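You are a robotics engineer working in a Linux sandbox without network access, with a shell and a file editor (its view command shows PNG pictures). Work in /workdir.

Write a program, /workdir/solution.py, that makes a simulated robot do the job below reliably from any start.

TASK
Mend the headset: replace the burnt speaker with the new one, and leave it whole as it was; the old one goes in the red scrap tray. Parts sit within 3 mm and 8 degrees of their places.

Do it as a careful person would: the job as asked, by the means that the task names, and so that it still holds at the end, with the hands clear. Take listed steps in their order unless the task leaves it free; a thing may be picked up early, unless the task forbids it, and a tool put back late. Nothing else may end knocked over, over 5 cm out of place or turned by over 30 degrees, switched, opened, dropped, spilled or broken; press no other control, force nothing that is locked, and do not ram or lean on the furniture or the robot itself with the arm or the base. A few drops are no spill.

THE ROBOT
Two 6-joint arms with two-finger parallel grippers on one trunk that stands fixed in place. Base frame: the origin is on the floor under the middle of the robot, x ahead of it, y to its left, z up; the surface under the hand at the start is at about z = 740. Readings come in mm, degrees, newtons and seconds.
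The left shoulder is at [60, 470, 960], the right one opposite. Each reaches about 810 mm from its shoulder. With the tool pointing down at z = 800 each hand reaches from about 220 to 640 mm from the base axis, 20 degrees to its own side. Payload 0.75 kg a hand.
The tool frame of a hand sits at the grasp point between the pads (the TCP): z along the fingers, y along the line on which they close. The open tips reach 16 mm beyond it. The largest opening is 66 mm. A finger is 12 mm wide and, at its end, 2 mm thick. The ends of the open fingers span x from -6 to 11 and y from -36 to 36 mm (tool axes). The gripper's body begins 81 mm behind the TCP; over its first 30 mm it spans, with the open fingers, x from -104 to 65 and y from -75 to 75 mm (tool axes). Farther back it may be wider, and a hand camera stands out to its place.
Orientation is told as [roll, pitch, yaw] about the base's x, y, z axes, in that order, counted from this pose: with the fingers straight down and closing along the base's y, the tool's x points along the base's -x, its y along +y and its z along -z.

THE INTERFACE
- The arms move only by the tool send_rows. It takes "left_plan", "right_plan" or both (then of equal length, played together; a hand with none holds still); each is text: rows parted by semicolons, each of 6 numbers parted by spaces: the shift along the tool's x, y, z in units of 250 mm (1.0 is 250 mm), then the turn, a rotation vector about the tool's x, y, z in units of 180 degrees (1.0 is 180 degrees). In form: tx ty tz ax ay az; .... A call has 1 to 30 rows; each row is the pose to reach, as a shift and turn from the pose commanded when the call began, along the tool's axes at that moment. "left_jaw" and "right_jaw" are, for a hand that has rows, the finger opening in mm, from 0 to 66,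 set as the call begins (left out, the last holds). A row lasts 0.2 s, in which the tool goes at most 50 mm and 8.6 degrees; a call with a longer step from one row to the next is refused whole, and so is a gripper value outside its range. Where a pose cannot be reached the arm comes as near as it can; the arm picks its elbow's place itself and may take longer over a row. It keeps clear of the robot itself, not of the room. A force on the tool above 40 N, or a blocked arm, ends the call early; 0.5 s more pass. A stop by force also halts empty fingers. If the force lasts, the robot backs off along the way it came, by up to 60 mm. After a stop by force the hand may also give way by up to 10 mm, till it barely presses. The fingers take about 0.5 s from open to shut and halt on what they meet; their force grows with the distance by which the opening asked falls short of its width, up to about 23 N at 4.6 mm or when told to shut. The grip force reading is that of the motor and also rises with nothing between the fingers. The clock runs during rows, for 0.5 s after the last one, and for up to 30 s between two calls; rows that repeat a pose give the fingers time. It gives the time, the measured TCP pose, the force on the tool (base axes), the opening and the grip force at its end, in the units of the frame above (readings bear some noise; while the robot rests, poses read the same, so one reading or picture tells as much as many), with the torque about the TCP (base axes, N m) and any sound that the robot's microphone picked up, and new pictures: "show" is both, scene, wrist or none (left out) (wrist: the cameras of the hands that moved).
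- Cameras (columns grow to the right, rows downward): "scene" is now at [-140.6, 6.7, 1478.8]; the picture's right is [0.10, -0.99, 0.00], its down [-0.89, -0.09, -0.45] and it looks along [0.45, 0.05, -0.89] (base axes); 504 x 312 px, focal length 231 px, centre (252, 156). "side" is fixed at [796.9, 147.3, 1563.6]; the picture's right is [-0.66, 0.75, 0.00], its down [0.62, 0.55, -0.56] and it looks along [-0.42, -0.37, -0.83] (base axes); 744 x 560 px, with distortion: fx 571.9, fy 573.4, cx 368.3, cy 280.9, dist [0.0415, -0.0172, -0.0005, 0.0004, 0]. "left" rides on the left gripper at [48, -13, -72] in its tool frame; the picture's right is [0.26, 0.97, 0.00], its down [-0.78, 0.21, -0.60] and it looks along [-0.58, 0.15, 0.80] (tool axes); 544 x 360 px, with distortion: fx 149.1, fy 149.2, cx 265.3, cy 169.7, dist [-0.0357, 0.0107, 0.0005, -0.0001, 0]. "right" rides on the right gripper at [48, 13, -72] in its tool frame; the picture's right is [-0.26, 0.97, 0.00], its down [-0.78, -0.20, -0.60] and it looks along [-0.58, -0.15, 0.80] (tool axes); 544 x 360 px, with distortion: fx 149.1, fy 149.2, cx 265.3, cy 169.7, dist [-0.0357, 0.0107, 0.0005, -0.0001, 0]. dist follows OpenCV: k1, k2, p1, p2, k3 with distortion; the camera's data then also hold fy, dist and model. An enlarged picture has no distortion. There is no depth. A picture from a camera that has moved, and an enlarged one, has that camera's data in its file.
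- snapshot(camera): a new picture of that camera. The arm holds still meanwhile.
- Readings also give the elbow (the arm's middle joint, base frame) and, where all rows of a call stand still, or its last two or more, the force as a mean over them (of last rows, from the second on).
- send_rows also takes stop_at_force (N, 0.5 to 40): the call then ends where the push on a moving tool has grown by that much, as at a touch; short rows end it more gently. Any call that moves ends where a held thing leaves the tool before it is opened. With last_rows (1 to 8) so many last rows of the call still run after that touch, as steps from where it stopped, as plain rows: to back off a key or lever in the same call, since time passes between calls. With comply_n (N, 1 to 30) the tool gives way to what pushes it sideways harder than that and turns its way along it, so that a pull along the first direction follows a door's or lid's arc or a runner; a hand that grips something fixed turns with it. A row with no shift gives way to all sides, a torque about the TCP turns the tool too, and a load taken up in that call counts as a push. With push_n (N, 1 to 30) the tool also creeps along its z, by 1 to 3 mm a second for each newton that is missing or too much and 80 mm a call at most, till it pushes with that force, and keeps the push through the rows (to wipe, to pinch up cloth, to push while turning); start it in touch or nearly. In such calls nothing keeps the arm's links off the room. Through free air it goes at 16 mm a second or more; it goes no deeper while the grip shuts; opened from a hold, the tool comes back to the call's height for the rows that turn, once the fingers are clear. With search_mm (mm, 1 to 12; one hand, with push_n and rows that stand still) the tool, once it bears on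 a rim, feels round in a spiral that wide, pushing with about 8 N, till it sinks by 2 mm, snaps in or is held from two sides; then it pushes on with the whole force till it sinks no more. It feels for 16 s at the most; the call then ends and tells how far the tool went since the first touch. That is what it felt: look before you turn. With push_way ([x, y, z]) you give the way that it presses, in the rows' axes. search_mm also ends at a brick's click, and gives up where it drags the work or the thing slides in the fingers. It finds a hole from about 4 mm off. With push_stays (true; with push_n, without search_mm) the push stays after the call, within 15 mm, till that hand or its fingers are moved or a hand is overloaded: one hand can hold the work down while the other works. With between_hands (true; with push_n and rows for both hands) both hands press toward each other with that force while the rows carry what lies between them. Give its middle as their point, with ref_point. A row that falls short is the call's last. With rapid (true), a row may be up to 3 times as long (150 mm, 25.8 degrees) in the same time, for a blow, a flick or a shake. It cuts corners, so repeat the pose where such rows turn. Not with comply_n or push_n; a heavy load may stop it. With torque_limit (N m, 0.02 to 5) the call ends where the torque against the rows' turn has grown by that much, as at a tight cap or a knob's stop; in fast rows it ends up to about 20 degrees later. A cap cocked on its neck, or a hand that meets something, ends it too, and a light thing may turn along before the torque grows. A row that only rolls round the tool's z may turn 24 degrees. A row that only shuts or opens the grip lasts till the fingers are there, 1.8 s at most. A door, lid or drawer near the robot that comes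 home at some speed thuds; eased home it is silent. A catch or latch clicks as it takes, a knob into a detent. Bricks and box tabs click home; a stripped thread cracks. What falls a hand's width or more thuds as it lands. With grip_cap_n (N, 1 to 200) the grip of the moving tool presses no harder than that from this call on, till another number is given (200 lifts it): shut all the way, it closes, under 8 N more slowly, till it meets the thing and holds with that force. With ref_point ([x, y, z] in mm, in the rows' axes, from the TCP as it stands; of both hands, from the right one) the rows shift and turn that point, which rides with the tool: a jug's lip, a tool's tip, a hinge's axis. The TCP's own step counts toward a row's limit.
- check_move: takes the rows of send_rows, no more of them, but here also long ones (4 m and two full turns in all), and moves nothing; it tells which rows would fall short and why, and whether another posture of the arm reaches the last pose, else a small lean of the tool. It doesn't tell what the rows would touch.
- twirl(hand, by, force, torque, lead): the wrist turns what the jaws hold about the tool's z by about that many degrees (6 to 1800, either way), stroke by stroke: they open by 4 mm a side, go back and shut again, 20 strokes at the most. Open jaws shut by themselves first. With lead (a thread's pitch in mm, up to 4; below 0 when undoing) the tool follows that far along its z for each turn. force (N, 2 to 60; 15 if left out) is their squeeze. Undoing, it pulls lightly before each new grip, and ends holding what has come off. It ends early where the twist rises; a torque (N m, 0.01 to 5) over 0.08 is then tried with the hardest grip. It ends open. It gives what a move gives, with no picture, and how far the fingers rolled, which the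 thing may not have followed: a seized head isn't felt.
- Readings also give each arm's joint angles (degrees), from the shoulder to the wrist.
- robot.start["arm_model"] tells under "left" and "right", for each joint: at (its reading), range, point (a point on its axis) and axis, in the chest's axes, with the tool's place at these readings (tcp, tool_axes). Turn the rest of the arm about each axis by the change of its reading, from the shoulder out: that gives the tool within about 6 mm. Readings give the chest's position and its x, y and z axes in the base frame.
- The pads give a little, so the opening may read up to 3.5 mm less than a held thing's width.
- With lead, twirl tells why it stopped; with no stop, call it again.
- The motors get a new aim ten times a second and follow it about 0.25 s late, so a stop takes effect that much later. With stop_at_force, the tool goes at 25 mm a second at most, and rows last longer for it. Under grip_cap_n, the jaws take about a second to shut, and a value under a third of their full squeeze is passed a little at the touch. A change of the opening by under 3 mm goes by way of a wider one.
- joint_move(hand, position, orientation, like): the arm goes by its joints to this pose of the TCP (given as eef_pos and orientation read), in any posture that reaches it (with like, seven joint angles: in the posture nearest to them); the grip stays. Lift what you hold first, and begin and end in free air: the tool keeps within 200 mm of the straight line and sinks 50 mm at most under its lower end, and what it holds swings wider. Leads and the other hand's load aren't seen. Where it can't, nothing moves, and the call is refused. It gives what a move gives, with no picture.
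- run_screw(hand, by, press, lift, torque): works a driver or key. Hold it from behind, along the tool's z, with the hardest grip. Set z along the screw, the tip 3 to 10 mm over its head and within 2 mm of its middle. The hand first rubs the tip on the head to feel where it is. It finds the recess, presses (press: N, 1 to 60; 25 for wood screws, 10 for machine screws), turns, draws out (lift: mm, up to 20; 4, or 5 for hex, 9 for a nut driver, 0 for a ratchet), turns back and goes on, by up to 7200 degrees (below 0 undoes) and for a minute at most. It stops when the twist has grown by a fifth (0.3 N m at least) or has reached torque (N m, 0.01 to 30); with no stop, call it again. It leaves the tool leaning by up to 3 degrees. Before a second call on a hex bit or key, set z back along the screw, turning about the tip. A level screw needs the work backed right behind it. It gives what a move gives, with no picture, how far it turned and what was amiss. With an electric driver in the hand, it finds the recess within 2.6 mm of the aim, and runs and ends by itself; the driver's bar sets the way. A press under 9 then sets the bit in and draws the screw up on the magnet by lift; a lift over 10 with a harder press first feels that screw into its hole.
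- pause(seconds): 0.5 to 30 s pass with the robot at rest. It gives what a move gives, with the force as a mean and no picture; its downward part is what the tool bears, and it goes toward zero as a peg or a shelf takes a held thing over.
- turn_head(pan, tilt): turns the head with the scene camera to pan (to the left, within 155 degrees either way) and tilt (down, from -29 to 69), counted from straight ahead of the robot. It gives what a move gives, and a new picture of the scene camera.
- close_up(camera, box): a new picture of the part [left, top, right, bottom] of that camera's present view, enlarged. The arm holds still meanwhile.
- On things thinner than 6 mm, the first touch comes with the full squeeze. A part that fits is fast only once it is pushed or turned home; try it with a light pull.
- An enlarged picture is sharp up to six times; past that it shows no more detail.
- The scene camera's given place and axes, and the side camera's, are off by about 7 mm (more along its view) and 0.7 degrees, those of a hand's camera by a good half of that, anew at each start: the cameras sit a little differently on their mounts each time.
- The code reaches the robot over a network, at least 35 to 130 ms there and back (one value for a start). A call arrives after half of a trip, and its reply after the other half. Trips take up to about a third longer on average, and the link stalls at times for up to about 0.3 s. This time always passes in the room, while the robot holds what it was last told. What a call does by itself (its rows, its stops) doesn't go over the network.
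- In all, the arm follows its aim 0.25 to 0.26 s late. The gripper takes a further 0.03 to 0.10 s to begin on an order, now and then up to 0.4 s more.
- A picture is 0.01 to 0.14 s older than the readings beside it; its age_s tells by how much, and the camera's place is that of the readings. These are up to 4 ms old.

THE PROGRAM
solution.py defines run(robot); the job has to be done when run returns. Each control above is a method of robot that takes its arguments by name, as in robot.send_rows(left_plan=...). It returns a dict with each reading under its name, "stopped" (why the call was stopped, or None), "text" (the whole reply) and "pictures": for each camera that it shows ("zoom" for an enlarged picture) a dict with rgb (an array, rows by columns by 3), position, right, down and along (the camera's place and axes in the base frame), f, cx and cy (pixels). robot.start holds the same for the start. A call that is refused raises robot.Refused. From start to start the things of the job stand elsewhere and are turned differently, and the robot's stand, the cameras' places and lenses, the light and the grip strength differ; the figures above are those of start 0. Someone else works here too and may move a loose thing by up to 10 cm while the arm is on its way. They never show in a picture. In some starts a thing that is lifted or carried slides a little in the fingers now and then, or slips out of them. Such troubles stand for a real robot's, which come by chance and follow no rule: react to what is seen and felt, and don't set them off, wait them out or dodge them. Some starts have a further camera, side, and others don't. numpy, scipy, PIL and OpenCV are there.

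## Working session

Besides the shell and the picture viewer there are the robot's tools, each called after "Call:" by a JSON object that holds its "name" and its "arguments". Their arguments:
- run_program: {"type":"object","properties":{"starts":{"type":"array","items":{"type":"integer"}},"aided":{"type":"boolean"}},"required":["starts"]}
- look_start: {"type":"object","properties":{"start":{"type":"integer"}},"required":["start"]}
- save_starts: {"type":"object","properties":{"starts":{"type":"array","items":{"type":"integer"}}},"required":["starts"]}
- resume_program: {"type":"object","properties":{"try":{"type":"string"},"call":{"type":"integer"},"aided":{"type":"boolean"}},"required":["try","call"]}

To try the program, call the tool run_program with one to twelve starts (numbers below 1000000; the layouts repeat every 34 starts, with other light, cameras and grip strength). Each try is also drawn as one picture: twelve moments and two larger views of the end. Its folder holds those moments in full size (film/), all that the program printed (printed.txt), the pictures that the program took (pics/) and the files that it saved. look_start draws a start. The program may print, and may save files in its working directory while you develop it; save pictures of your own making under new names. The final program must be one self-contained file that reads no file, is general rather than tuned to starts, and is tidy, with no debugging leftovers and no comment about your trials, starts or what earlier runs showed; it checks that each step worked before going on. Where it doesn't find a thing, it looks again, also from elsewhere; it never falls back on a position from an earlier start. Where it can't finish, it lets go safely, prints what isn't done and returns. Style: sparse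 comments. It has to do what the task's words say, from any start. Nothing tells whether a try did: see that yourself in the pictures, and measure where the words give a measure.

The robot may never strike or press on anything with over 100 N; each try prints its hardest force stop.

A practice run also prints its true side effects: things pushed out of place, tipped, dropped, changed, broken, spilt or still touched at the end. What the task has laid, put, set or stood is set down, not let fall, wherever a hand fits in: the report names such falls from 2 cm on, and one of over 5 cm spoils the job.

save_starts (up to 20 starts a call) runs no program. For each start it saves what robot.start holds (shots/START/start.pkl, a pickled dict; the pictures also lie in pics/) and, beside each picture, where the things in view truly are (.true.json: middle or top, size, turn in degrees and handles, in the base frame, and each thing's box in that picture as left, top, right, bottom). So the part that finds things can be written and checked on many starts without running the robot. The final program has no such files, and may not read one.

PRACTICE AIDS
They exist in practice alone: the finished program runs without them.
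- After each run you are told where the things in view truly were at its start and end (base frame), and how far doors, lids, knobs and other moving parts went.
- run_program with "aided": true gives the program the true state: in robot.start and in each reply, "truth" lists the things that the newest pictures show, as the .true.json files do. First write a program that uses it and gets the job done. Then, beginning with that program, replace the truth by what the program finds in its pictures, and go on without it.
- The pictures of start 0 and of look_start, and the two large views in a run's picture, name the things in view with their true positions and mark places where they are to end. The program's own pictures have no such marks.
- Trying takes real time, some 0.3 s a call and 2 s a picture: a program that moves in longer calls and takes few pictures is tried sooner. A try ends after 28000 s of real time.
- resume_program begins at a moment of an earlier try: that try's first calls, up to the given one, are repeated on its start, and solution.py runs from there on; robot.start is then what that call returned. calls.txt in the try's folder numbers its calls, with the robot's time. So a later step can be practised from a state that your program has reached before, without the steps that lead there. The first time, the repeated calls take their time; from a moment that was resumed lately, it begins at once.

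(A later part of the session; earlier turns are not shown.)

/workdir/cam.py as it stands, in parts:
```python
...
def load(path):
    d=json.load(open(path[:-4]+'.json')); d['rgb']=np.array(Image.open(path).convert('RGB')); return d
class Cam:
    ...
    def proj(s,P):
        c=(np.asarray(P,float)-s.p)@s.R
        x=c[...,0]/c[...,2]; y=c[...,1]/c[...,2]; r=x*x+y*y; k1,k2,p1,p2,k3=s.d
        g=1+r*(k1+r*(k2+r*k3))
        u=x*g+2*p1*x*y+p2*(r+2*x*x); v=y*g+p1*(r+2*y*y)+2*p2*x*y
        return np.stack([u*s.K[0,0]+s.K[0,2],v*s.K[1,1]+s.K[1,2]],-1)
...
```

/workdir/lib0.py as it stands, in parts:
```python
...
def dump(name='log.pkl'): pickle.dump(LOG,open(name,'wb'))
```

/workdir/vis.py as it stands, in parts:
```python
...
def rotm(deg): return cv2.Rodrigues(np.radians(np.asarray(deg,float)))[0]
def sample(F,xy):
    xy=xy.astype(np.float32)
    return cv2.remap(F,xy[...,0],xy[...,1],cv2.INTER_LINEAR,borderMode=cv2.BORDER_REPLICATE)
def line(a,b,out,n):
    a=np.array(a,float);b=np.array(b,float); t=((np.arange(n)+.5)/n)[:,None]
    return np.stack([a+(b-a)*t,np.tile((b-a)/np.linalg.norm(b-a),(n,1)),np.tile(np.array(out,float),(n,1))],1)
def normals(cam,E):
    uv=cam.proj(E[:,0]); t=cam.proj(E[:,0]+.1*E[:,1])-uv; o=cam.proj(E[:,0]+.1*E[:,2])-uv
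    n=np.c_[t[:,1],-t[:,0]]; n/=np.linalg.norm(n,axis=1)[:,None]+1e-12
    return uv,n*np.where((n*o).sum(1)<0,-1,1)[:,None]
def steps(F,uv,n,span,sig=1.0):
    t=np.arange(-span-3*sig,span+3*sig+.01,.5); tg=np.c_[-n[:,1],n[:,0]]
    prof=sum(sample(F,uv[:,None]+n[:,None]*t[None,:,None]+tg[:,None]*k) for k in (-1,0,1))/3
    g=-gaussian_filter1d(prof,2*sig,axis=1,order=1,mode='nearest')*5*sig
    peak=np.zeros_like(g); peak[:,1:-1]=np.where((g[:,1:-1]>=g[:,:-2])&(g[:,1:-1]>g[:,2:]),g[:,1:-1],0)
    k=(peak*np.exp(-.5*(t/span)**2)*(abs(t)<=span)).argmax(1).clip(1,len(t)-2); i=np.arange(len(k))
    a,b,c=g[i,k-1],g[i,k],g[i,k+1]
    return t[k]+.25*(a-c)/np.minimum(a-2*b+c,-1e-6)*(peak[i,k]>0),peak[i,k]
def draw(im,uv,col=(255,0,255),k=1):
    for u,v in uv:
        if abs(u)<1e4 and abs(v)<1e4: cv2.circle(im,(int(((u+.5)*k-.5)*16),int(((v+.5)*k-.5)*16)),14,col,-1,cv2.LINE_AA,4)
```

View /workdir/pics/m1.png

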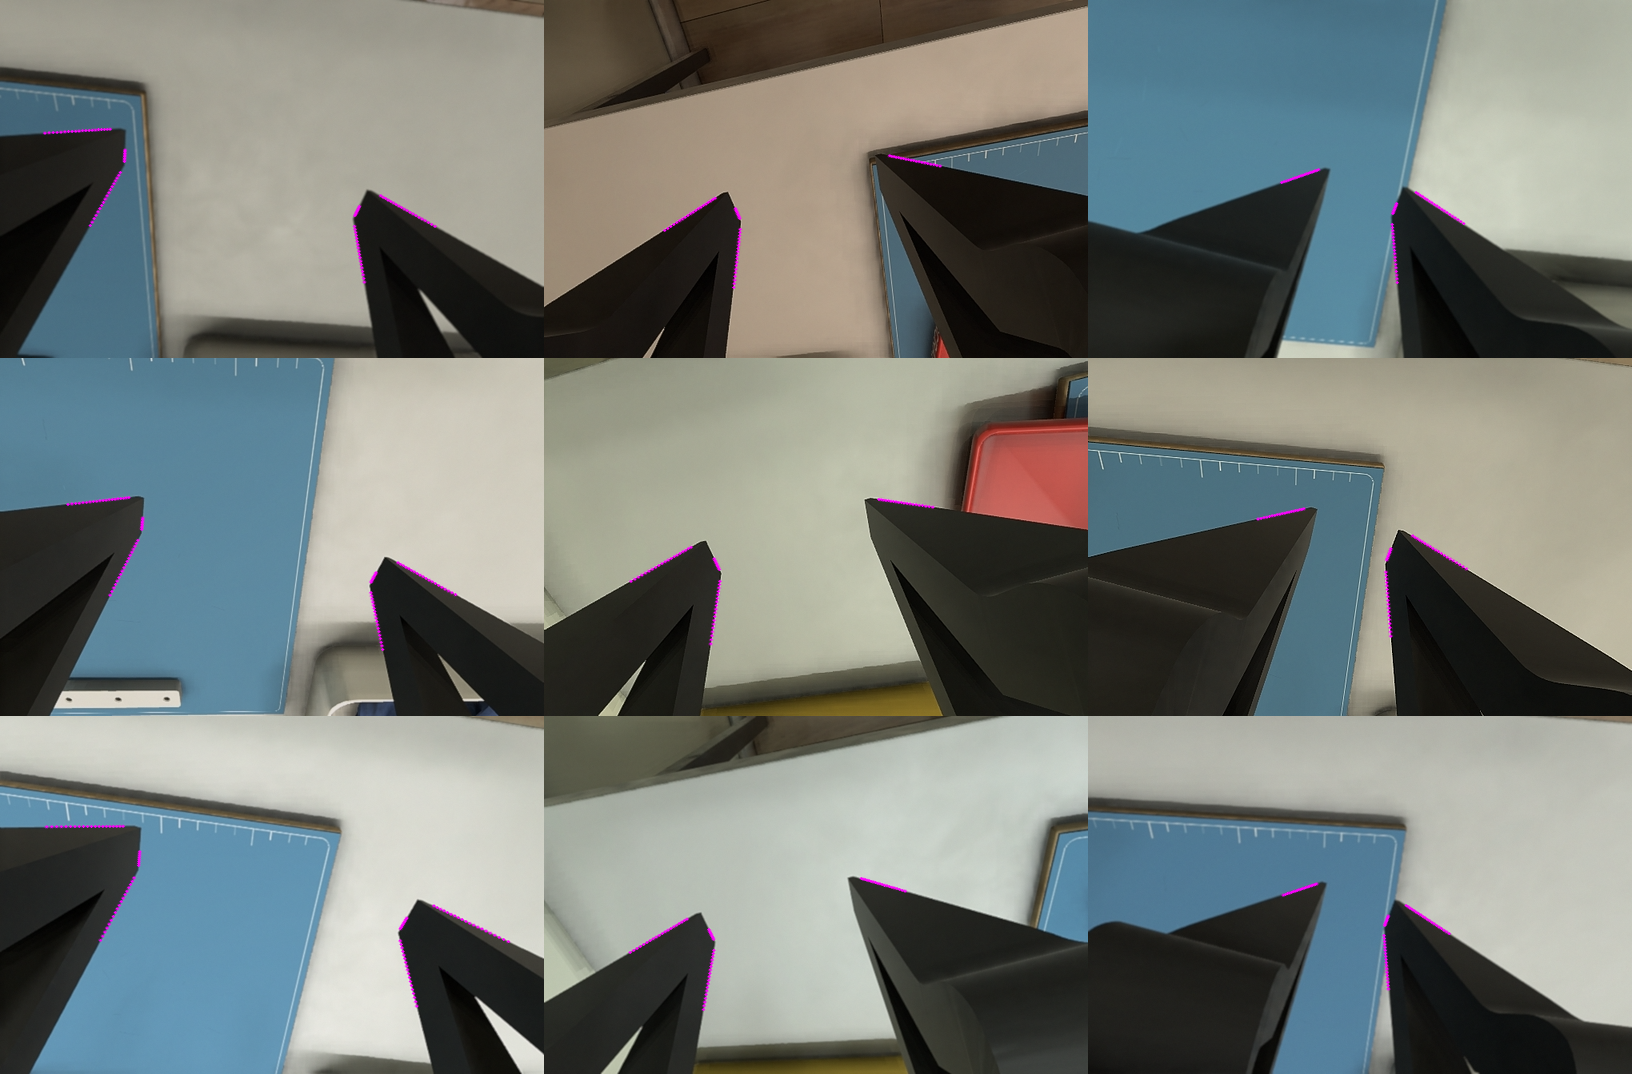

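```bash
cd /workdir
cat > an6.py <<'E'
import pickle,copy,glob
from vis import *
from scipy.optimize import least_squares
from scipy.spatial.transform import Rotation as Rot
np.set_printoptions(precision=2,suppress=True,linewidth=200)
M=pickle.load(open('mounts008.pkl','rb')); M[:,0]-=4.2
V=[]
for di,d in enumerate(sorted(glob.glob('runs/008_start*'))):
    L=pickle.load(open(d+'/log.pkl','rb'))
    cup=[np.array(t['centre'])*[1,1,0] for l in L for t in l['truth'] if t['name']=='black ear pad'][0]
    for l in L:
        if l['tag'] in 'af':
            m=M[2*di+(l['side']=='right')]; c=Cam(l['pic']); sg=-1 if l['side']=='left' else 1
            l['mp']=np.array([48.3,sg*12.6,-72.6])+m[:3]; l['mR']=rotm(m[3:])@l['R'].T@c.R; l['cup']=cup; l['run']=d[5:]; l['c']=c
            l['F']=[c.rgb[...,2].astype(np.float32)-c.rgb[...,0],c.rgb[...,0].astype(np.float32)]
            V.append(l)
def cam(l,x):
    c=copy.copy(l['c']); R=rotm(x[3:])@l['R']; c.p=l['p']-l['cup']+x[:3]+R@l['mp']; c.R=R@l['mR']; return c
def rect(cx,cy,a,b,yaw,z,n,sgn,trim):
    R=rotm([0,0,yaw]); P=lambda i,j:R@[i*a/2,j*b/2,0]+[cx,cy,z]; E=[]
    for p,q,o,k in (((1,-1),(1,1),(1,0,0),n[0]),((-1,-1),(-1,1),(-1,0,0),n[0]),((-1,1),(1,1),(0,1,0),n[1]),((-1,-1),(1,-1),(0,-1,0),n[1])):
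        E.append(line(P(*p),P(*q),sgn*R@o,k+2*trim)[trim:k+trim])
    return np.concatenate(E)
def circ(cx,cy,r,z,n,sgn):
    a=np.arange(n)*2*np.pi/n; u=np.c_[np.cos(a),np.sin(a),0*a]
    return np.stack([u*r+[cx,cy,z],np.c_[-u[:,1],u[:,0],0*a],u*sgn],1)
def model(v):
    return [(rect(29,-18,v[0],v[1],0,751,(100,50),1,1),0),(rect(v[2],v[3],v[4],v[5],v[6],751.2,(20,6),-1,1),0),(rect(v[7],v[8],v[9],v[10],0,v[11],(40,4),1,2),1)]
v=np.array([290,600,-66,0,18,62,2,133,115,22,142,763.])
def valid(c,uv,n,d,q,k):
    t=uv+n*d[:,None]; a=sample(c.rgb,(t-3*n)[None])[0].astype(float); b=sample(c.rgb,(t+3*n)[None])[0].astype(float)
    ok=(q>15)&(uv>4).all(1)&(uv<[539,330]).all(1)
    if k==0: ok&=(a[:,2]-a[:,0]>.22*a[:,2])&(a[:,2]>45)&(b[:,0]>a[:,0])
    else: ok&=(a[:,0]>90)&(a[:,2]<1.15*a[:,0])
    return t,ok
def meas(l,x,v,span):
    c=cam(l,x); T=[];N=[];O=[]
    for E,k in model(v):
        uv,n=normals(c,E); z=(E[:,0]-c.p)@c.R; front=z[:,2]>.4*np.linalg.norm(z,axis=1); uv[~front]=-50
        d,q=steps(l['F'][k],uv,n,span); t,ok=valid(c,uv,n,d,q,k); T.append(t);N.append(n);O.append(ok)
    return np.concatenate(T),np.concatenate(N),np.concatenate(O)
def res(l,x,P,m):
    t,n,ok=m; return ((cam(l,x).proj(P[ok])-t[ok])*n[ok]).sum(1)
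def pts(v): return np.concatenate([E[:,0] for E,k in model(v)])
X=np.zeros((len(V),6))
def single(spans):
  P=pts(v)
  for i,l in enumerate(V):
    for span in spans:
        m=meas(l,X[i],v,span)
        X[i]=least_squares(lambda x:np.r_[res(l,x,P,m),x/[10,10,10,3,3,3]*span/2],X[i],loss='cauchy',f_scale=span/4).x
    l['m']=m
single((25,18,12,8,5,3))
for it in range(3):
    # Schur-reduced model update
    H=np.eye(len(v))*1e-2; g=np.zeros(len(v)); P=pts(v); dP=[pts(v+np.eye(len(v))[j]*1e-3) for j in range(len(v))]
    for l,x in zip(V,X):
        r=res(l,x,P,l['m']); w=1/(1+(r/.5)**2)
        if len(r)<40 or np.median(abs(r))>.6: continue
        A=np.array([(res(l,x+np.eye(6)[j]*1e-3,P,l['m'])-r)/1e-3 for j in range(6)]).T; B=np.array([(res(l,x,p,l['m'])-r)/1e-3 for p in dP]).T
        AA=np.linalg.inv(A.T*w@A+1e-3*np.eye(6)); BA=B.T*w@A
        H+=B.T*w@B-BA@AA@BA.T; g+=B.T*w@r-BA@AA@(A.T*w@r)
    H[0,0]+=1e6;H[1,1]+=1e6
    v=v-np.linalg.solve(H,g); print(v); single((4,3,2))
ims=[]
for l,x in zip(V,X):
    r=res(l,x,pts(v),l['m']); print(l['run'],l['side'][0],np.array(l['q'])[[0,1,3,4,5,6]].round(),x,len(r),np.median(abs(r)).round(2))
    c=cam(l,x); im=c.rgb.copy(); draw(im,c.proj(pts(v))[l['m'][2]]); ims.append(im)
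Image.fromarray(np.vstack([np.hstack(ims[i:i+3]) for i in (10,13,16)])).save('pics/m1.png')
pickle.dump((V,X),open('views008.pkl','wb'))
E
time python3 an6.py
```

```text
[290.   600.   -66.    -0.99  17.53  62.76   1.92 133.99 115.89  22.54 142.93 763.4 ]
[290.   600.   -65.96  -1.22  17.49  62.91   1.92 134.3  116.21  22.6  143.48 763.33]
[290.   600.   -65.94  -1.29  17.49  62.97   1.92 134.42 116.32  22.61 143.64 763.27]
008_start0 l [ 41.   2. 121.   0.  58.  32.] [-12.     6.36  14.91  -0.13   1.65   0.96] 102 0.09
008_start0 r [ 14. -19. 143.  -0.  57.  14.] [-4.63 -3.58 -0.09 -1.91  1.2   2.5 ] 91 0.06
008_start0 l [51. 41. 74.  0. 66. 11.] [-2.7   3.12  3.62 -0.27  1.07  1.03] 163 0.1
008_start0 l [41. 56. 46. -0. 72.  2.] [-2.91  4.03  2.36 -0.72  0.83  0.66] 85 0.1
008_start0 l [ 42.  57.  44.  -3.  73. -67.] [ 1.29  4.53  2.66 -0.5   0.96  0.77] 101 0.08
008_start0 r [47. 34. 81.  0. 67. -2.] [-0.56 -8.76  2.05 -2.27  0.25  2.31] 221 0.06
008_start0 r [43. 25. 99.  0. 58. 62.] [-1.95 -5.38  0.94 -2.35  0.33  2.61] 146 0.12
008_start0 r [ 31.  10. 122.   0.  49. -29.] [  2.39 -11.44  -7.21  -1.38  -0.13   3.23] 147 0.06
008_start18 l [ 41.   2. 121.   0.  58.  31.] [-4.99  2.34  4.82 -1.6   2.09  1.42] 181 0.14
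008_start18 r [ 14. -19. 143.   0.  57.  15.] [-0.02  0.77  0.36 -5.47 -0.11  0.88] 12 0.13
008_start18 l [60. 33. 82.  0. 66. 10.] [-2.8   4.72  5.15 -1.27  2.36  1.16] 234 0.12
008_start18 l [ 60.  34.  83.   0.  63. 100.] [-2.79 -1.44  4.79 -0.79  2.56  1.12] 143 0.08
008_start18 l [ 54.  19. 114.  -0.  49.  14.] [-3.38  4.29  3.91 -1.14  2.1   1.85] 182 0.12
008_start18 l [40. 27. 99. -0. 47.  1.] [-2.71  4.63  3.46 -1.31  2.17  1.84] 101 0.13
008_start18 l [ 42.  28.  98.  -4.  48. -66.] [ 1.67  6.27  3.32 -1.3   2.01  1.68] 100 0.12
008_start18 r [63. 38. 72. -0. 70. 13.] [ 0.56 -4.87  2.06 -3.   -3.3   1.19] 204 0.06
008_start18 r [62. 28. 94.  0. 59. 81.] [-0.02 -1.95  1.48 -2.66 -2.86  2.24] 71 0.06
008_start18 r [ 56.   9. 123.   0.  48.  -4.] [ 8.51 -8.78 -6.23 -2.53 -2.95  3.2 ] 141 0.05
008_start24 l [ 41.   2. 121.   0.  58.  31.] [-3.51  0.56  2.    1.76 -1.71 -2.27] 174 0.07
008_start24 r [ 14. -19. 143.   0.  57.  14.] [-0.94  0.4  -1.28 -2.54  1.91  1.15] 18 0.06
008_start24 l [55. 38. 74.  0. 70.  5.] [-1.89  0.26 -1.6   1.24 -2.4  -1.93] 231 0.07
008_start24 l [55. 39. 74.  0. 67. 95.] [-2.28 -4.57 -1.67  1.29 -2.11 -2.09] 147 0.05
008_start24 l [ 48.  24. 106.   0.  52.   8.] [-2.17  0.97  0.42  1.37 -1.79 -2.49] 139 0.08
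008_start24 l [36. 34. 88.  0. 52. -4.] [-1.77  0.32 -0.22  1.75 -1.75 -2.17] 107 0.12
008_start24 l [ 38.  34.  87.  -3.  52. -70.] [ 1.59  1.53  0.82  1.54 -1.98 -2.35] 116 0.08
008_start24 r [58. 44. 62.  0. 75.  9.] [  2.11 -11.93  -0.09  -3.4   -0.35   1.22] 220 0.08
008_start24 r [56. 32. 87.  0. 63. 76.] [ 1.33 -9.65  0.76 -3.33  0.26  1.86] 114 0.07
008_start24 r [ 49.  14. 116.  -0.  51. -10.] [  0.81 -11.96   0.23  -2.95   0.31   1.93] 125 0.14
008_start5 l [ 41.   2. 121.   0.  58.  31.] [-1.89 10.28  2.    2.71  2.28  0.88] 147 0.06
008_start5 r [ 14. -19. 143.   0.  58.  14.] [-0.56 -1.54 -1.93  0.66  2.07 -2.13] 18 0.06
008_start5 l [51. 44. 61.  0. 75.  1.] [ 0.88 11.03  2.94  3.16  1.92  1.1 ] 192 0.08
008_start5 l [51. 46. 62.  0. 73. 91.] [-0.02  6.41  2.69  2.94  1.66  1.12] 120 0.07
008_start5 l [43. 30. 96. -0. 56.  3.] [-0.51  9.98  2.83  2.85  2.45  0.91] 148 0.09
008_start5 l [33. 41. 74.  1. 58. -7.] [-2.31  8.7   0.7   1.96  2.78  0.71] 76 0.08
008_start5 l [ 34.  41.  73.  -2.  59. -75.] [2.37 9.41 0.88 2.63 2.56 1.32] 75 0.13
008_start5 r [54. 51. 48.  0. 81.  4.] [  1.02 -11.2    2.59  -1.05   1.82  -1.81] 206 0.06
008_start5 r [51. 38. 77.  0. 67. 71.] [-0.92 -7.8   1.84 -0.99  1.77 -2.07] 128 0.14
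008_start5 r [ 44.  20. 108.   0.  54. -16.] [ -1.63 -10.07   2.87  -0.54   2.    -2.22] 149 0.1
008_start6 l [ 41.   2. 121.  -0.  58.  31.] [-9.79  2.19  1.79 -2.43  1.68  2.62] 161 0.07
008_start6 r [ 14. -19. 143.   0.  57.  14.] [-0.54  0.   -0.98 -1.04  0.8   0.43] 4 0.24
008_start6 l [51. 44. 61.  0. 75.  1.] [-3.58  4.5   2.15 -2.33  2.5   1.46] 164 0.07
008_start6 l [51. 46. 62.  0. 73. 90.] [-3.62 -0.56  2.29 -2.26  3.06  1.55] 130 0.05
008_start6 l [43. 30. 96.  0. 56.  3.] [-4.41  4.89  2.87 -2.37  2.03  2.9 ] 141 0.06
008_start6 l [33. 41. 74.  1. 59. -7.] [-2.57  5.84  3.23 -3.15  1.42  2.02] 75 0.06
008_start6 l [ 34.  41.  73.  -2.  59. -75.] [ 0.84  7.01  2.78 -2.92  1.25  2.31] 77 0.04
008_start6 r [54. 52. 48.  0. 82.  4.] [-0.33  0.44 -3.54 -3.66 -5.61  0.98] 212 0.07
008_start6 r [51. 38. 77.  0. 67. 71.] [-1.19  3.12 -4.08 -3.77 -5.72  2.56] 150 0.11
008_start6 r [ 44.  20. 108.   0.  54. -16.] [  6.45  -7.01 -11.16  -3.08  -5.63   4.52] 133 0.05
008_start9 l [ 41.   2. 121.   0.  58.  31.] [-3.31 -8.48 34.39  2.11  4.56  0.07] 154 0.13
008_start9 r [ 14. -19. 143.   0.  57.  14.] [ 0.88 -0.61  1.28 -0.12 -2.17 -0.82] 24 0.11
008_start9 l [51. 44. 62.  0. 75.  1.] [-1.44  2.61  1.64  0.59 -0.14 -0.87] 262 0.1
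008_start9 l [51. 46. 62.  0. 73. 90.] [-2.4  -2.7   0.82  1.07 -0.21 -1.02] 153 0.06
008_start9 l [43. 30. 96. -0. 56.  4.] [-2.4   3.53  1.91  0.57  0.   -0.9 ] 213 0.11
008_start9 l [33. 41. 74.  1. 58. -7.] [-1.85  2.07  0.91  0.78  0.01 -0.75] 104 0.13
008_start9 l [ 34.  41.  73.  -2.  58. -75.] [ 1.81  3.44  1.91  0.8   0.14 -0.95] 108 0.08
008_start9 r [54. 51. 48.  0. 82.  4.] [-6.34  1.7   1.09  1.34 -2.24 -1.21] 198 0.1
008_start9 r [52. 38. 77.  0. 67. 71.] [-7.38  4.62  0.14  1.12 -2.45 -0.94] 139 0.15
008_start9 r [ 44.  20. 108.  -0.  54. -16.] [ 0.09 -0.77 -1.41  1.24 -2.17 -0.7 ] 138 0.05
real	0m20.369s
user	0m18.185s
sys	0m2.292s
```

View /workdir/pics/m1.png

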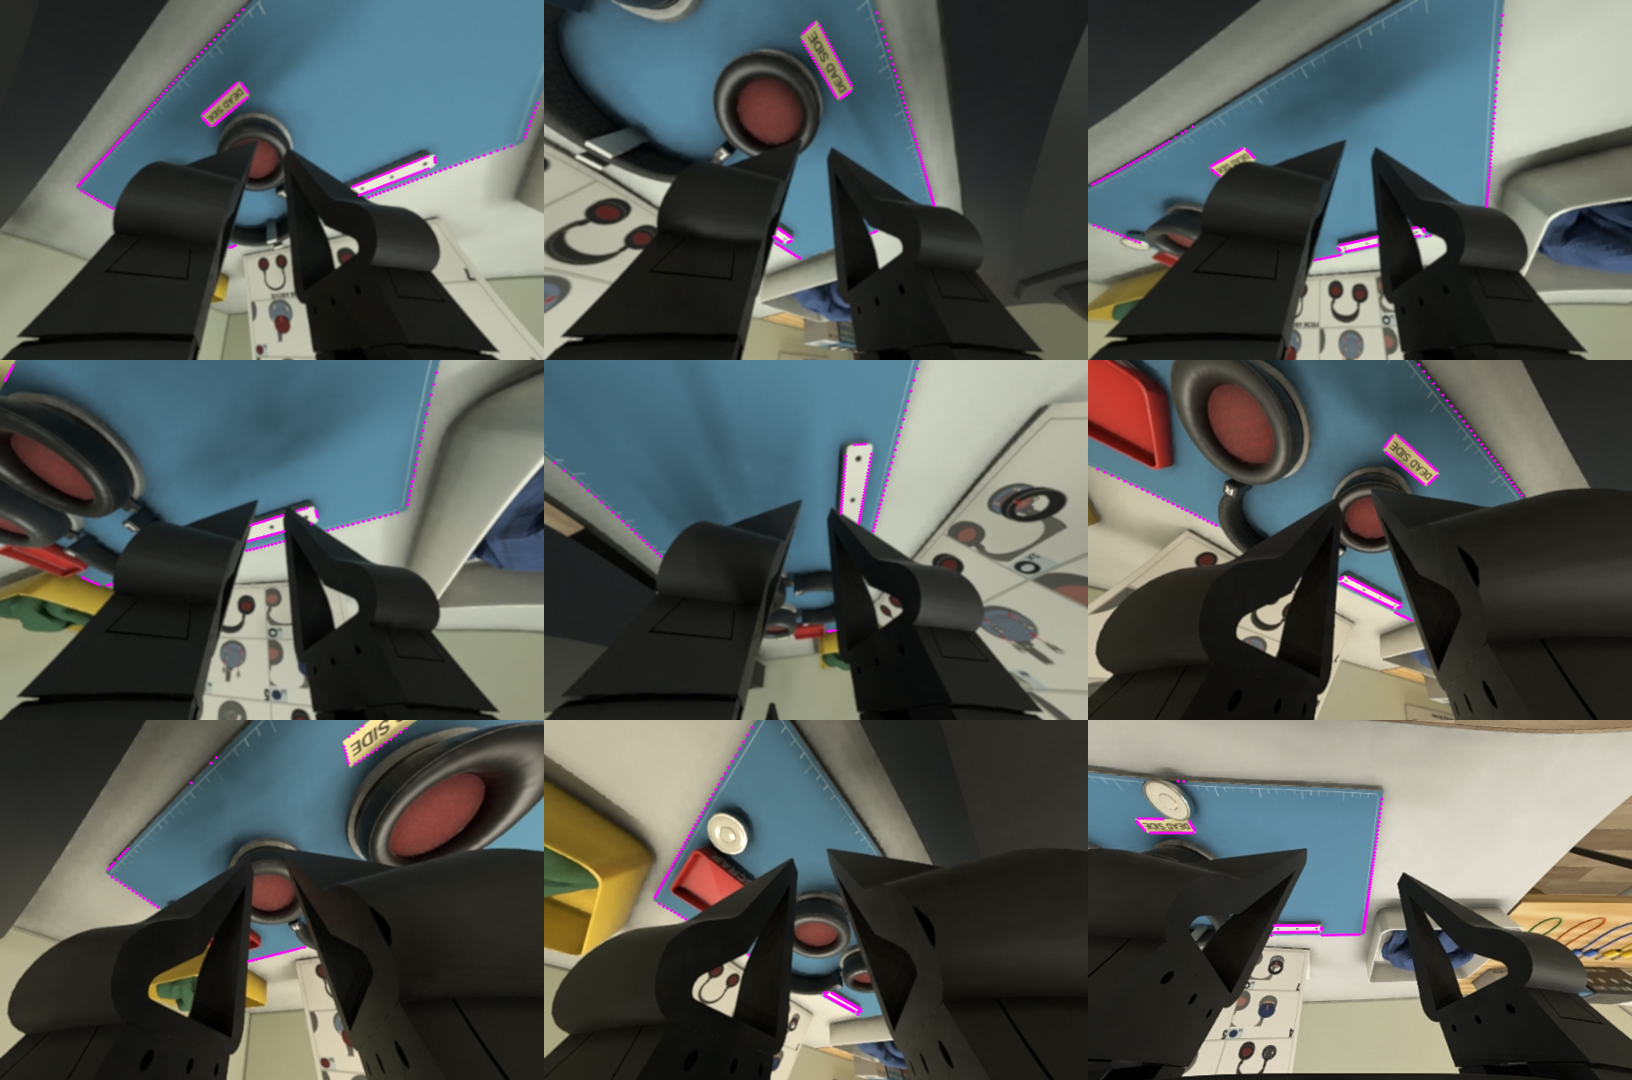

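```bash
cd /workdir
cat > an7.py <<'E'
import pickle,copy,glob
from vis import *
V,X=pickle.load(open('views008.pkl','rb'))
TIP=[(5,0,16),(-5,0,16),(5,2.2,16),(-5,2.2,16),(13,19,-23),(13,2,-23),(-19,2,-23),(-19,19,-23)]
KN=[(13,1,-19),(13,30,-19),(22,1,-24),(22,30,-24),(25,1,-34),(25,30,-34),(-19,1,-23),(-19,22,-23),(-27,0,-46),(22,0,-62),(22,38,-62),(-27,30,-46)]
ims=[]
for l in [V[i] for i in (8,9,10,15,18,19,20,25,39,40,45,28)]:
    c=copy.copy(l['c']); c.p=l['mp']; c.R=l['mR']; im=(255*(c.rgb/255)**.6).astype(np.uint8)
    for sg in (-1,1):
        for H in (TIP,KN):
            P=np.array(H,float); P[:,1]=sg*(P[:,1]+l['gap']/2)
            cv2.polylines(im,[cv2.convexHull(c.proj(P).clip(-2000,2000).astype(np.int32))],True,(255,0,255))
    ims.append(im)
Image.fromarray(np.vstack([np.hstack(ims[i:i+3]) for i in (0,3,6)])).save('pics/m1.png')
E
python3 an7.py
```

```text
(no output)
```

View /workdir/pics/m1.png

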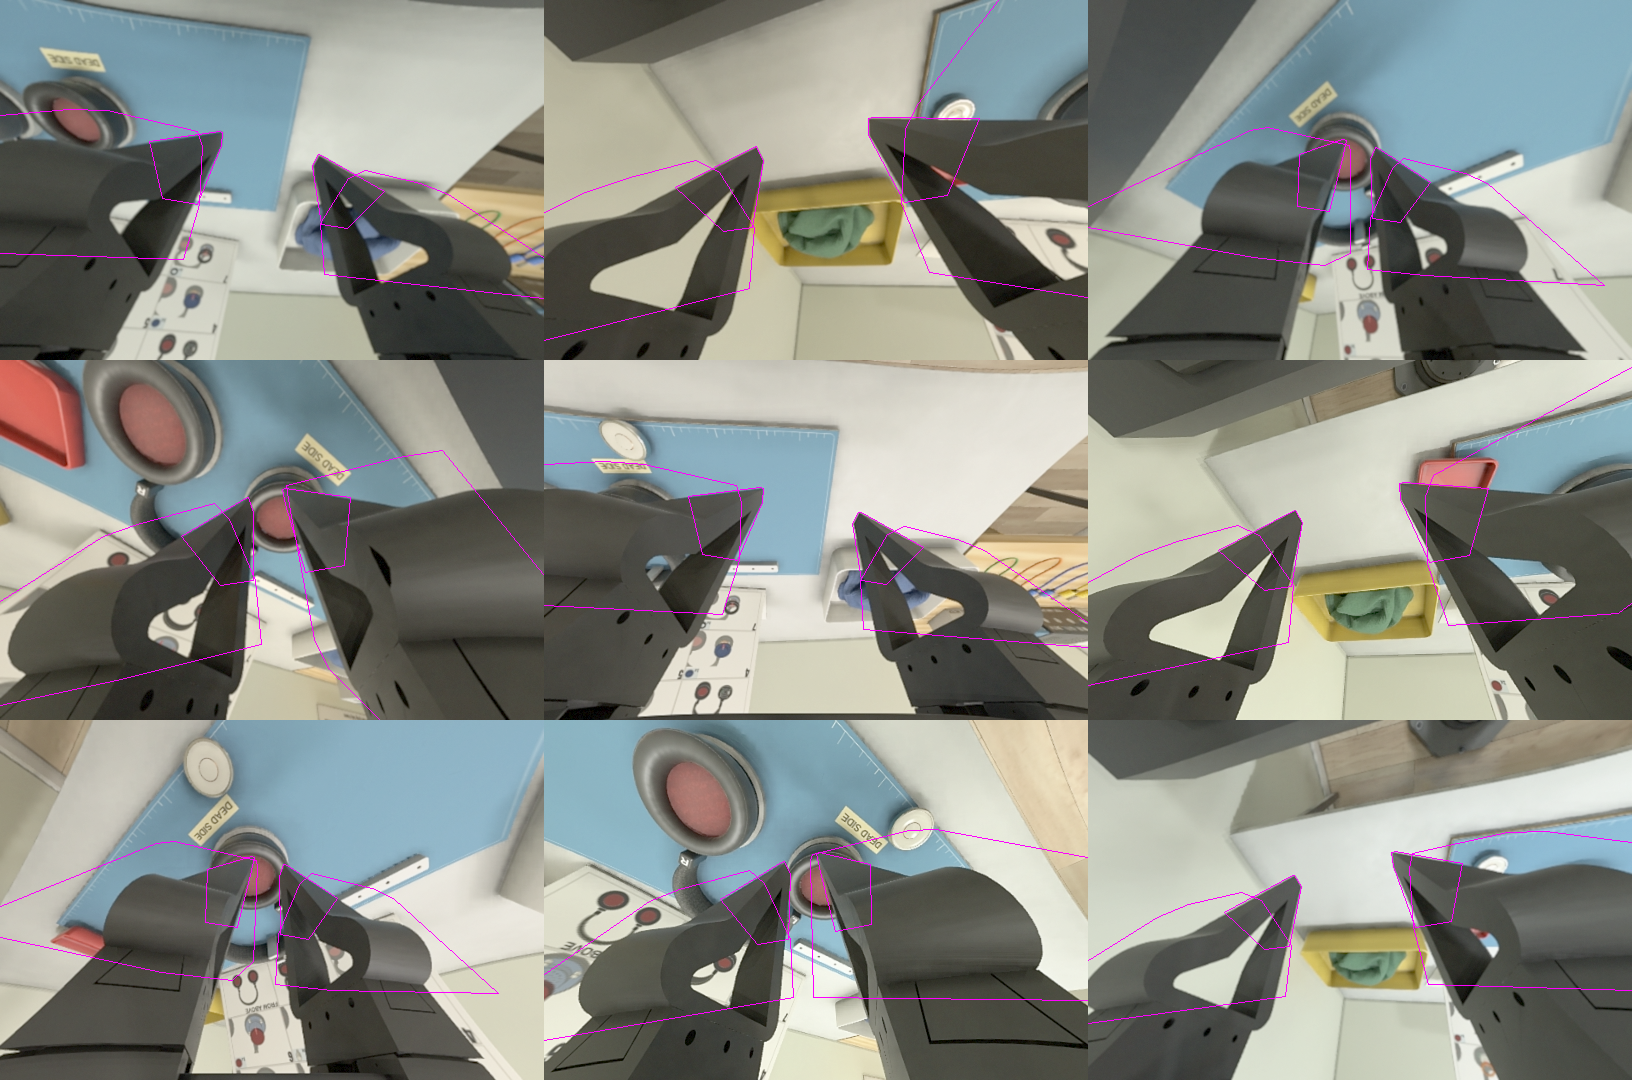

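```bash
cd /workdir; cat > an7.py <<'E'
import pickle,copy,glob
from vis import *
V,X=pickle.load(open('views008.pkl','rb'))
rng=np.random.default_rng(0)
TIP0=[(4.9,0,16),(-4.9,0,16),(4.9,2,16),(-4.9,2,16)]
P0=np.array([(16,26,-38),(16,5,-38),(-24,5,-38),(-24,26,-38), (17,5,-35),(17,24,-35),(23,5,-42),(23,24,-42),(24,5,-52),(24,24,-52),(-24,5,-38),(-24,5,-60), (17,5,-55),(17,28,-55),(-24,5,-55),(20,3,-75),(20,30,-75),(-25,3,-80)],float)
def hulls(P): return [np.r_[TIP0,P[:4]],P[4:12],P[12:]]
D=[]
for l in V[::2]+V[9::10]:
    c=copy.copy(l['c']); c.p=l['mp']; c.R=l['mR']; g=c.rgb.max(2); t=np.percentile(g,90)
    w=np.where(g<.42*t,1.,np.where(g>.55*t,-.7,0)).astype(np.float32); w[320:]=0
    D.append((c,l['gap'],cv2.resize(w,(272,180),interpolation=cv2.INTER_AREA)))
def polys(c,gap,P):
    for sg in (-1,1):
        for H in hulls(P):
            H=H.copy(); H[:,1]=sg*(H[:,1]+gap/2); z=(H-c.p)@c.R
            z[:,2]=np.maximum(z[:,2],np.hypot(z[:,0],z[:,1])/3)
            yield cv2.convexHull((c.proj(z@c.R.T+c.p)*8).astype(np.int32))
def score(P):
    s=0
    for c,gap,w in D:
        m=np.zeros(w.shape,np.uint8)
        for h in polys(c,gap,P): cv2.fillConvexPoly(m,h,1,8,4)
        s+=cv2.mean(w,m)[0]*cv2.countNonZero(m)
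    return s-((P-P0)**2).sum()*1.0
P=P0.copy(); b=score(P)
for it in range(5000):
    Q=P.copy(); Q[rng.integers(len(P))]+=rng.normal(size=3)*(3 if it<2500 else 1); s=score(Q)
    if s>b: P,b=Q,s
print(P.round().astype(int).tolist())
ims=[]
for l in [V[i] for i in (8,9,10,15,18,19,20,25,39,40,45,28)]:
    c=copy.copy(l['c']); c.p=l['mp']; c.R=l['mR']; im=(255*(c.rgb/255)**.6).astype(np.uint8)
    cv2.polylines(im,list(polys(c,l['gap'],P)),True,(255,0,255),1,8,3)
    ims.append(im)
Image.fromarray(np.vstack([np.hstack(ims[i:i+3]) for i in (0,3)])).save('pics/m1.png')
E
time python3 an7.py
```

```text
[[15, 26, -37], [16, 5, -38], [-25, 6, -40], [-24, 26, -38], [15, 6, -36], [15, 24, -37], [21, 5, -45], [23, 27, -45], [23, 6, -52], [23, 27, -54], [-28, 5, -43], [-23, 14, -87], [17, 11, -57], [17, 23, -49], [-23, 11, -56], [24, 5, -77], [7, 39, -77], [-25, 4, -80]]
real	2m14.718s
user	2m14.383s
sys	0m0.388s
```

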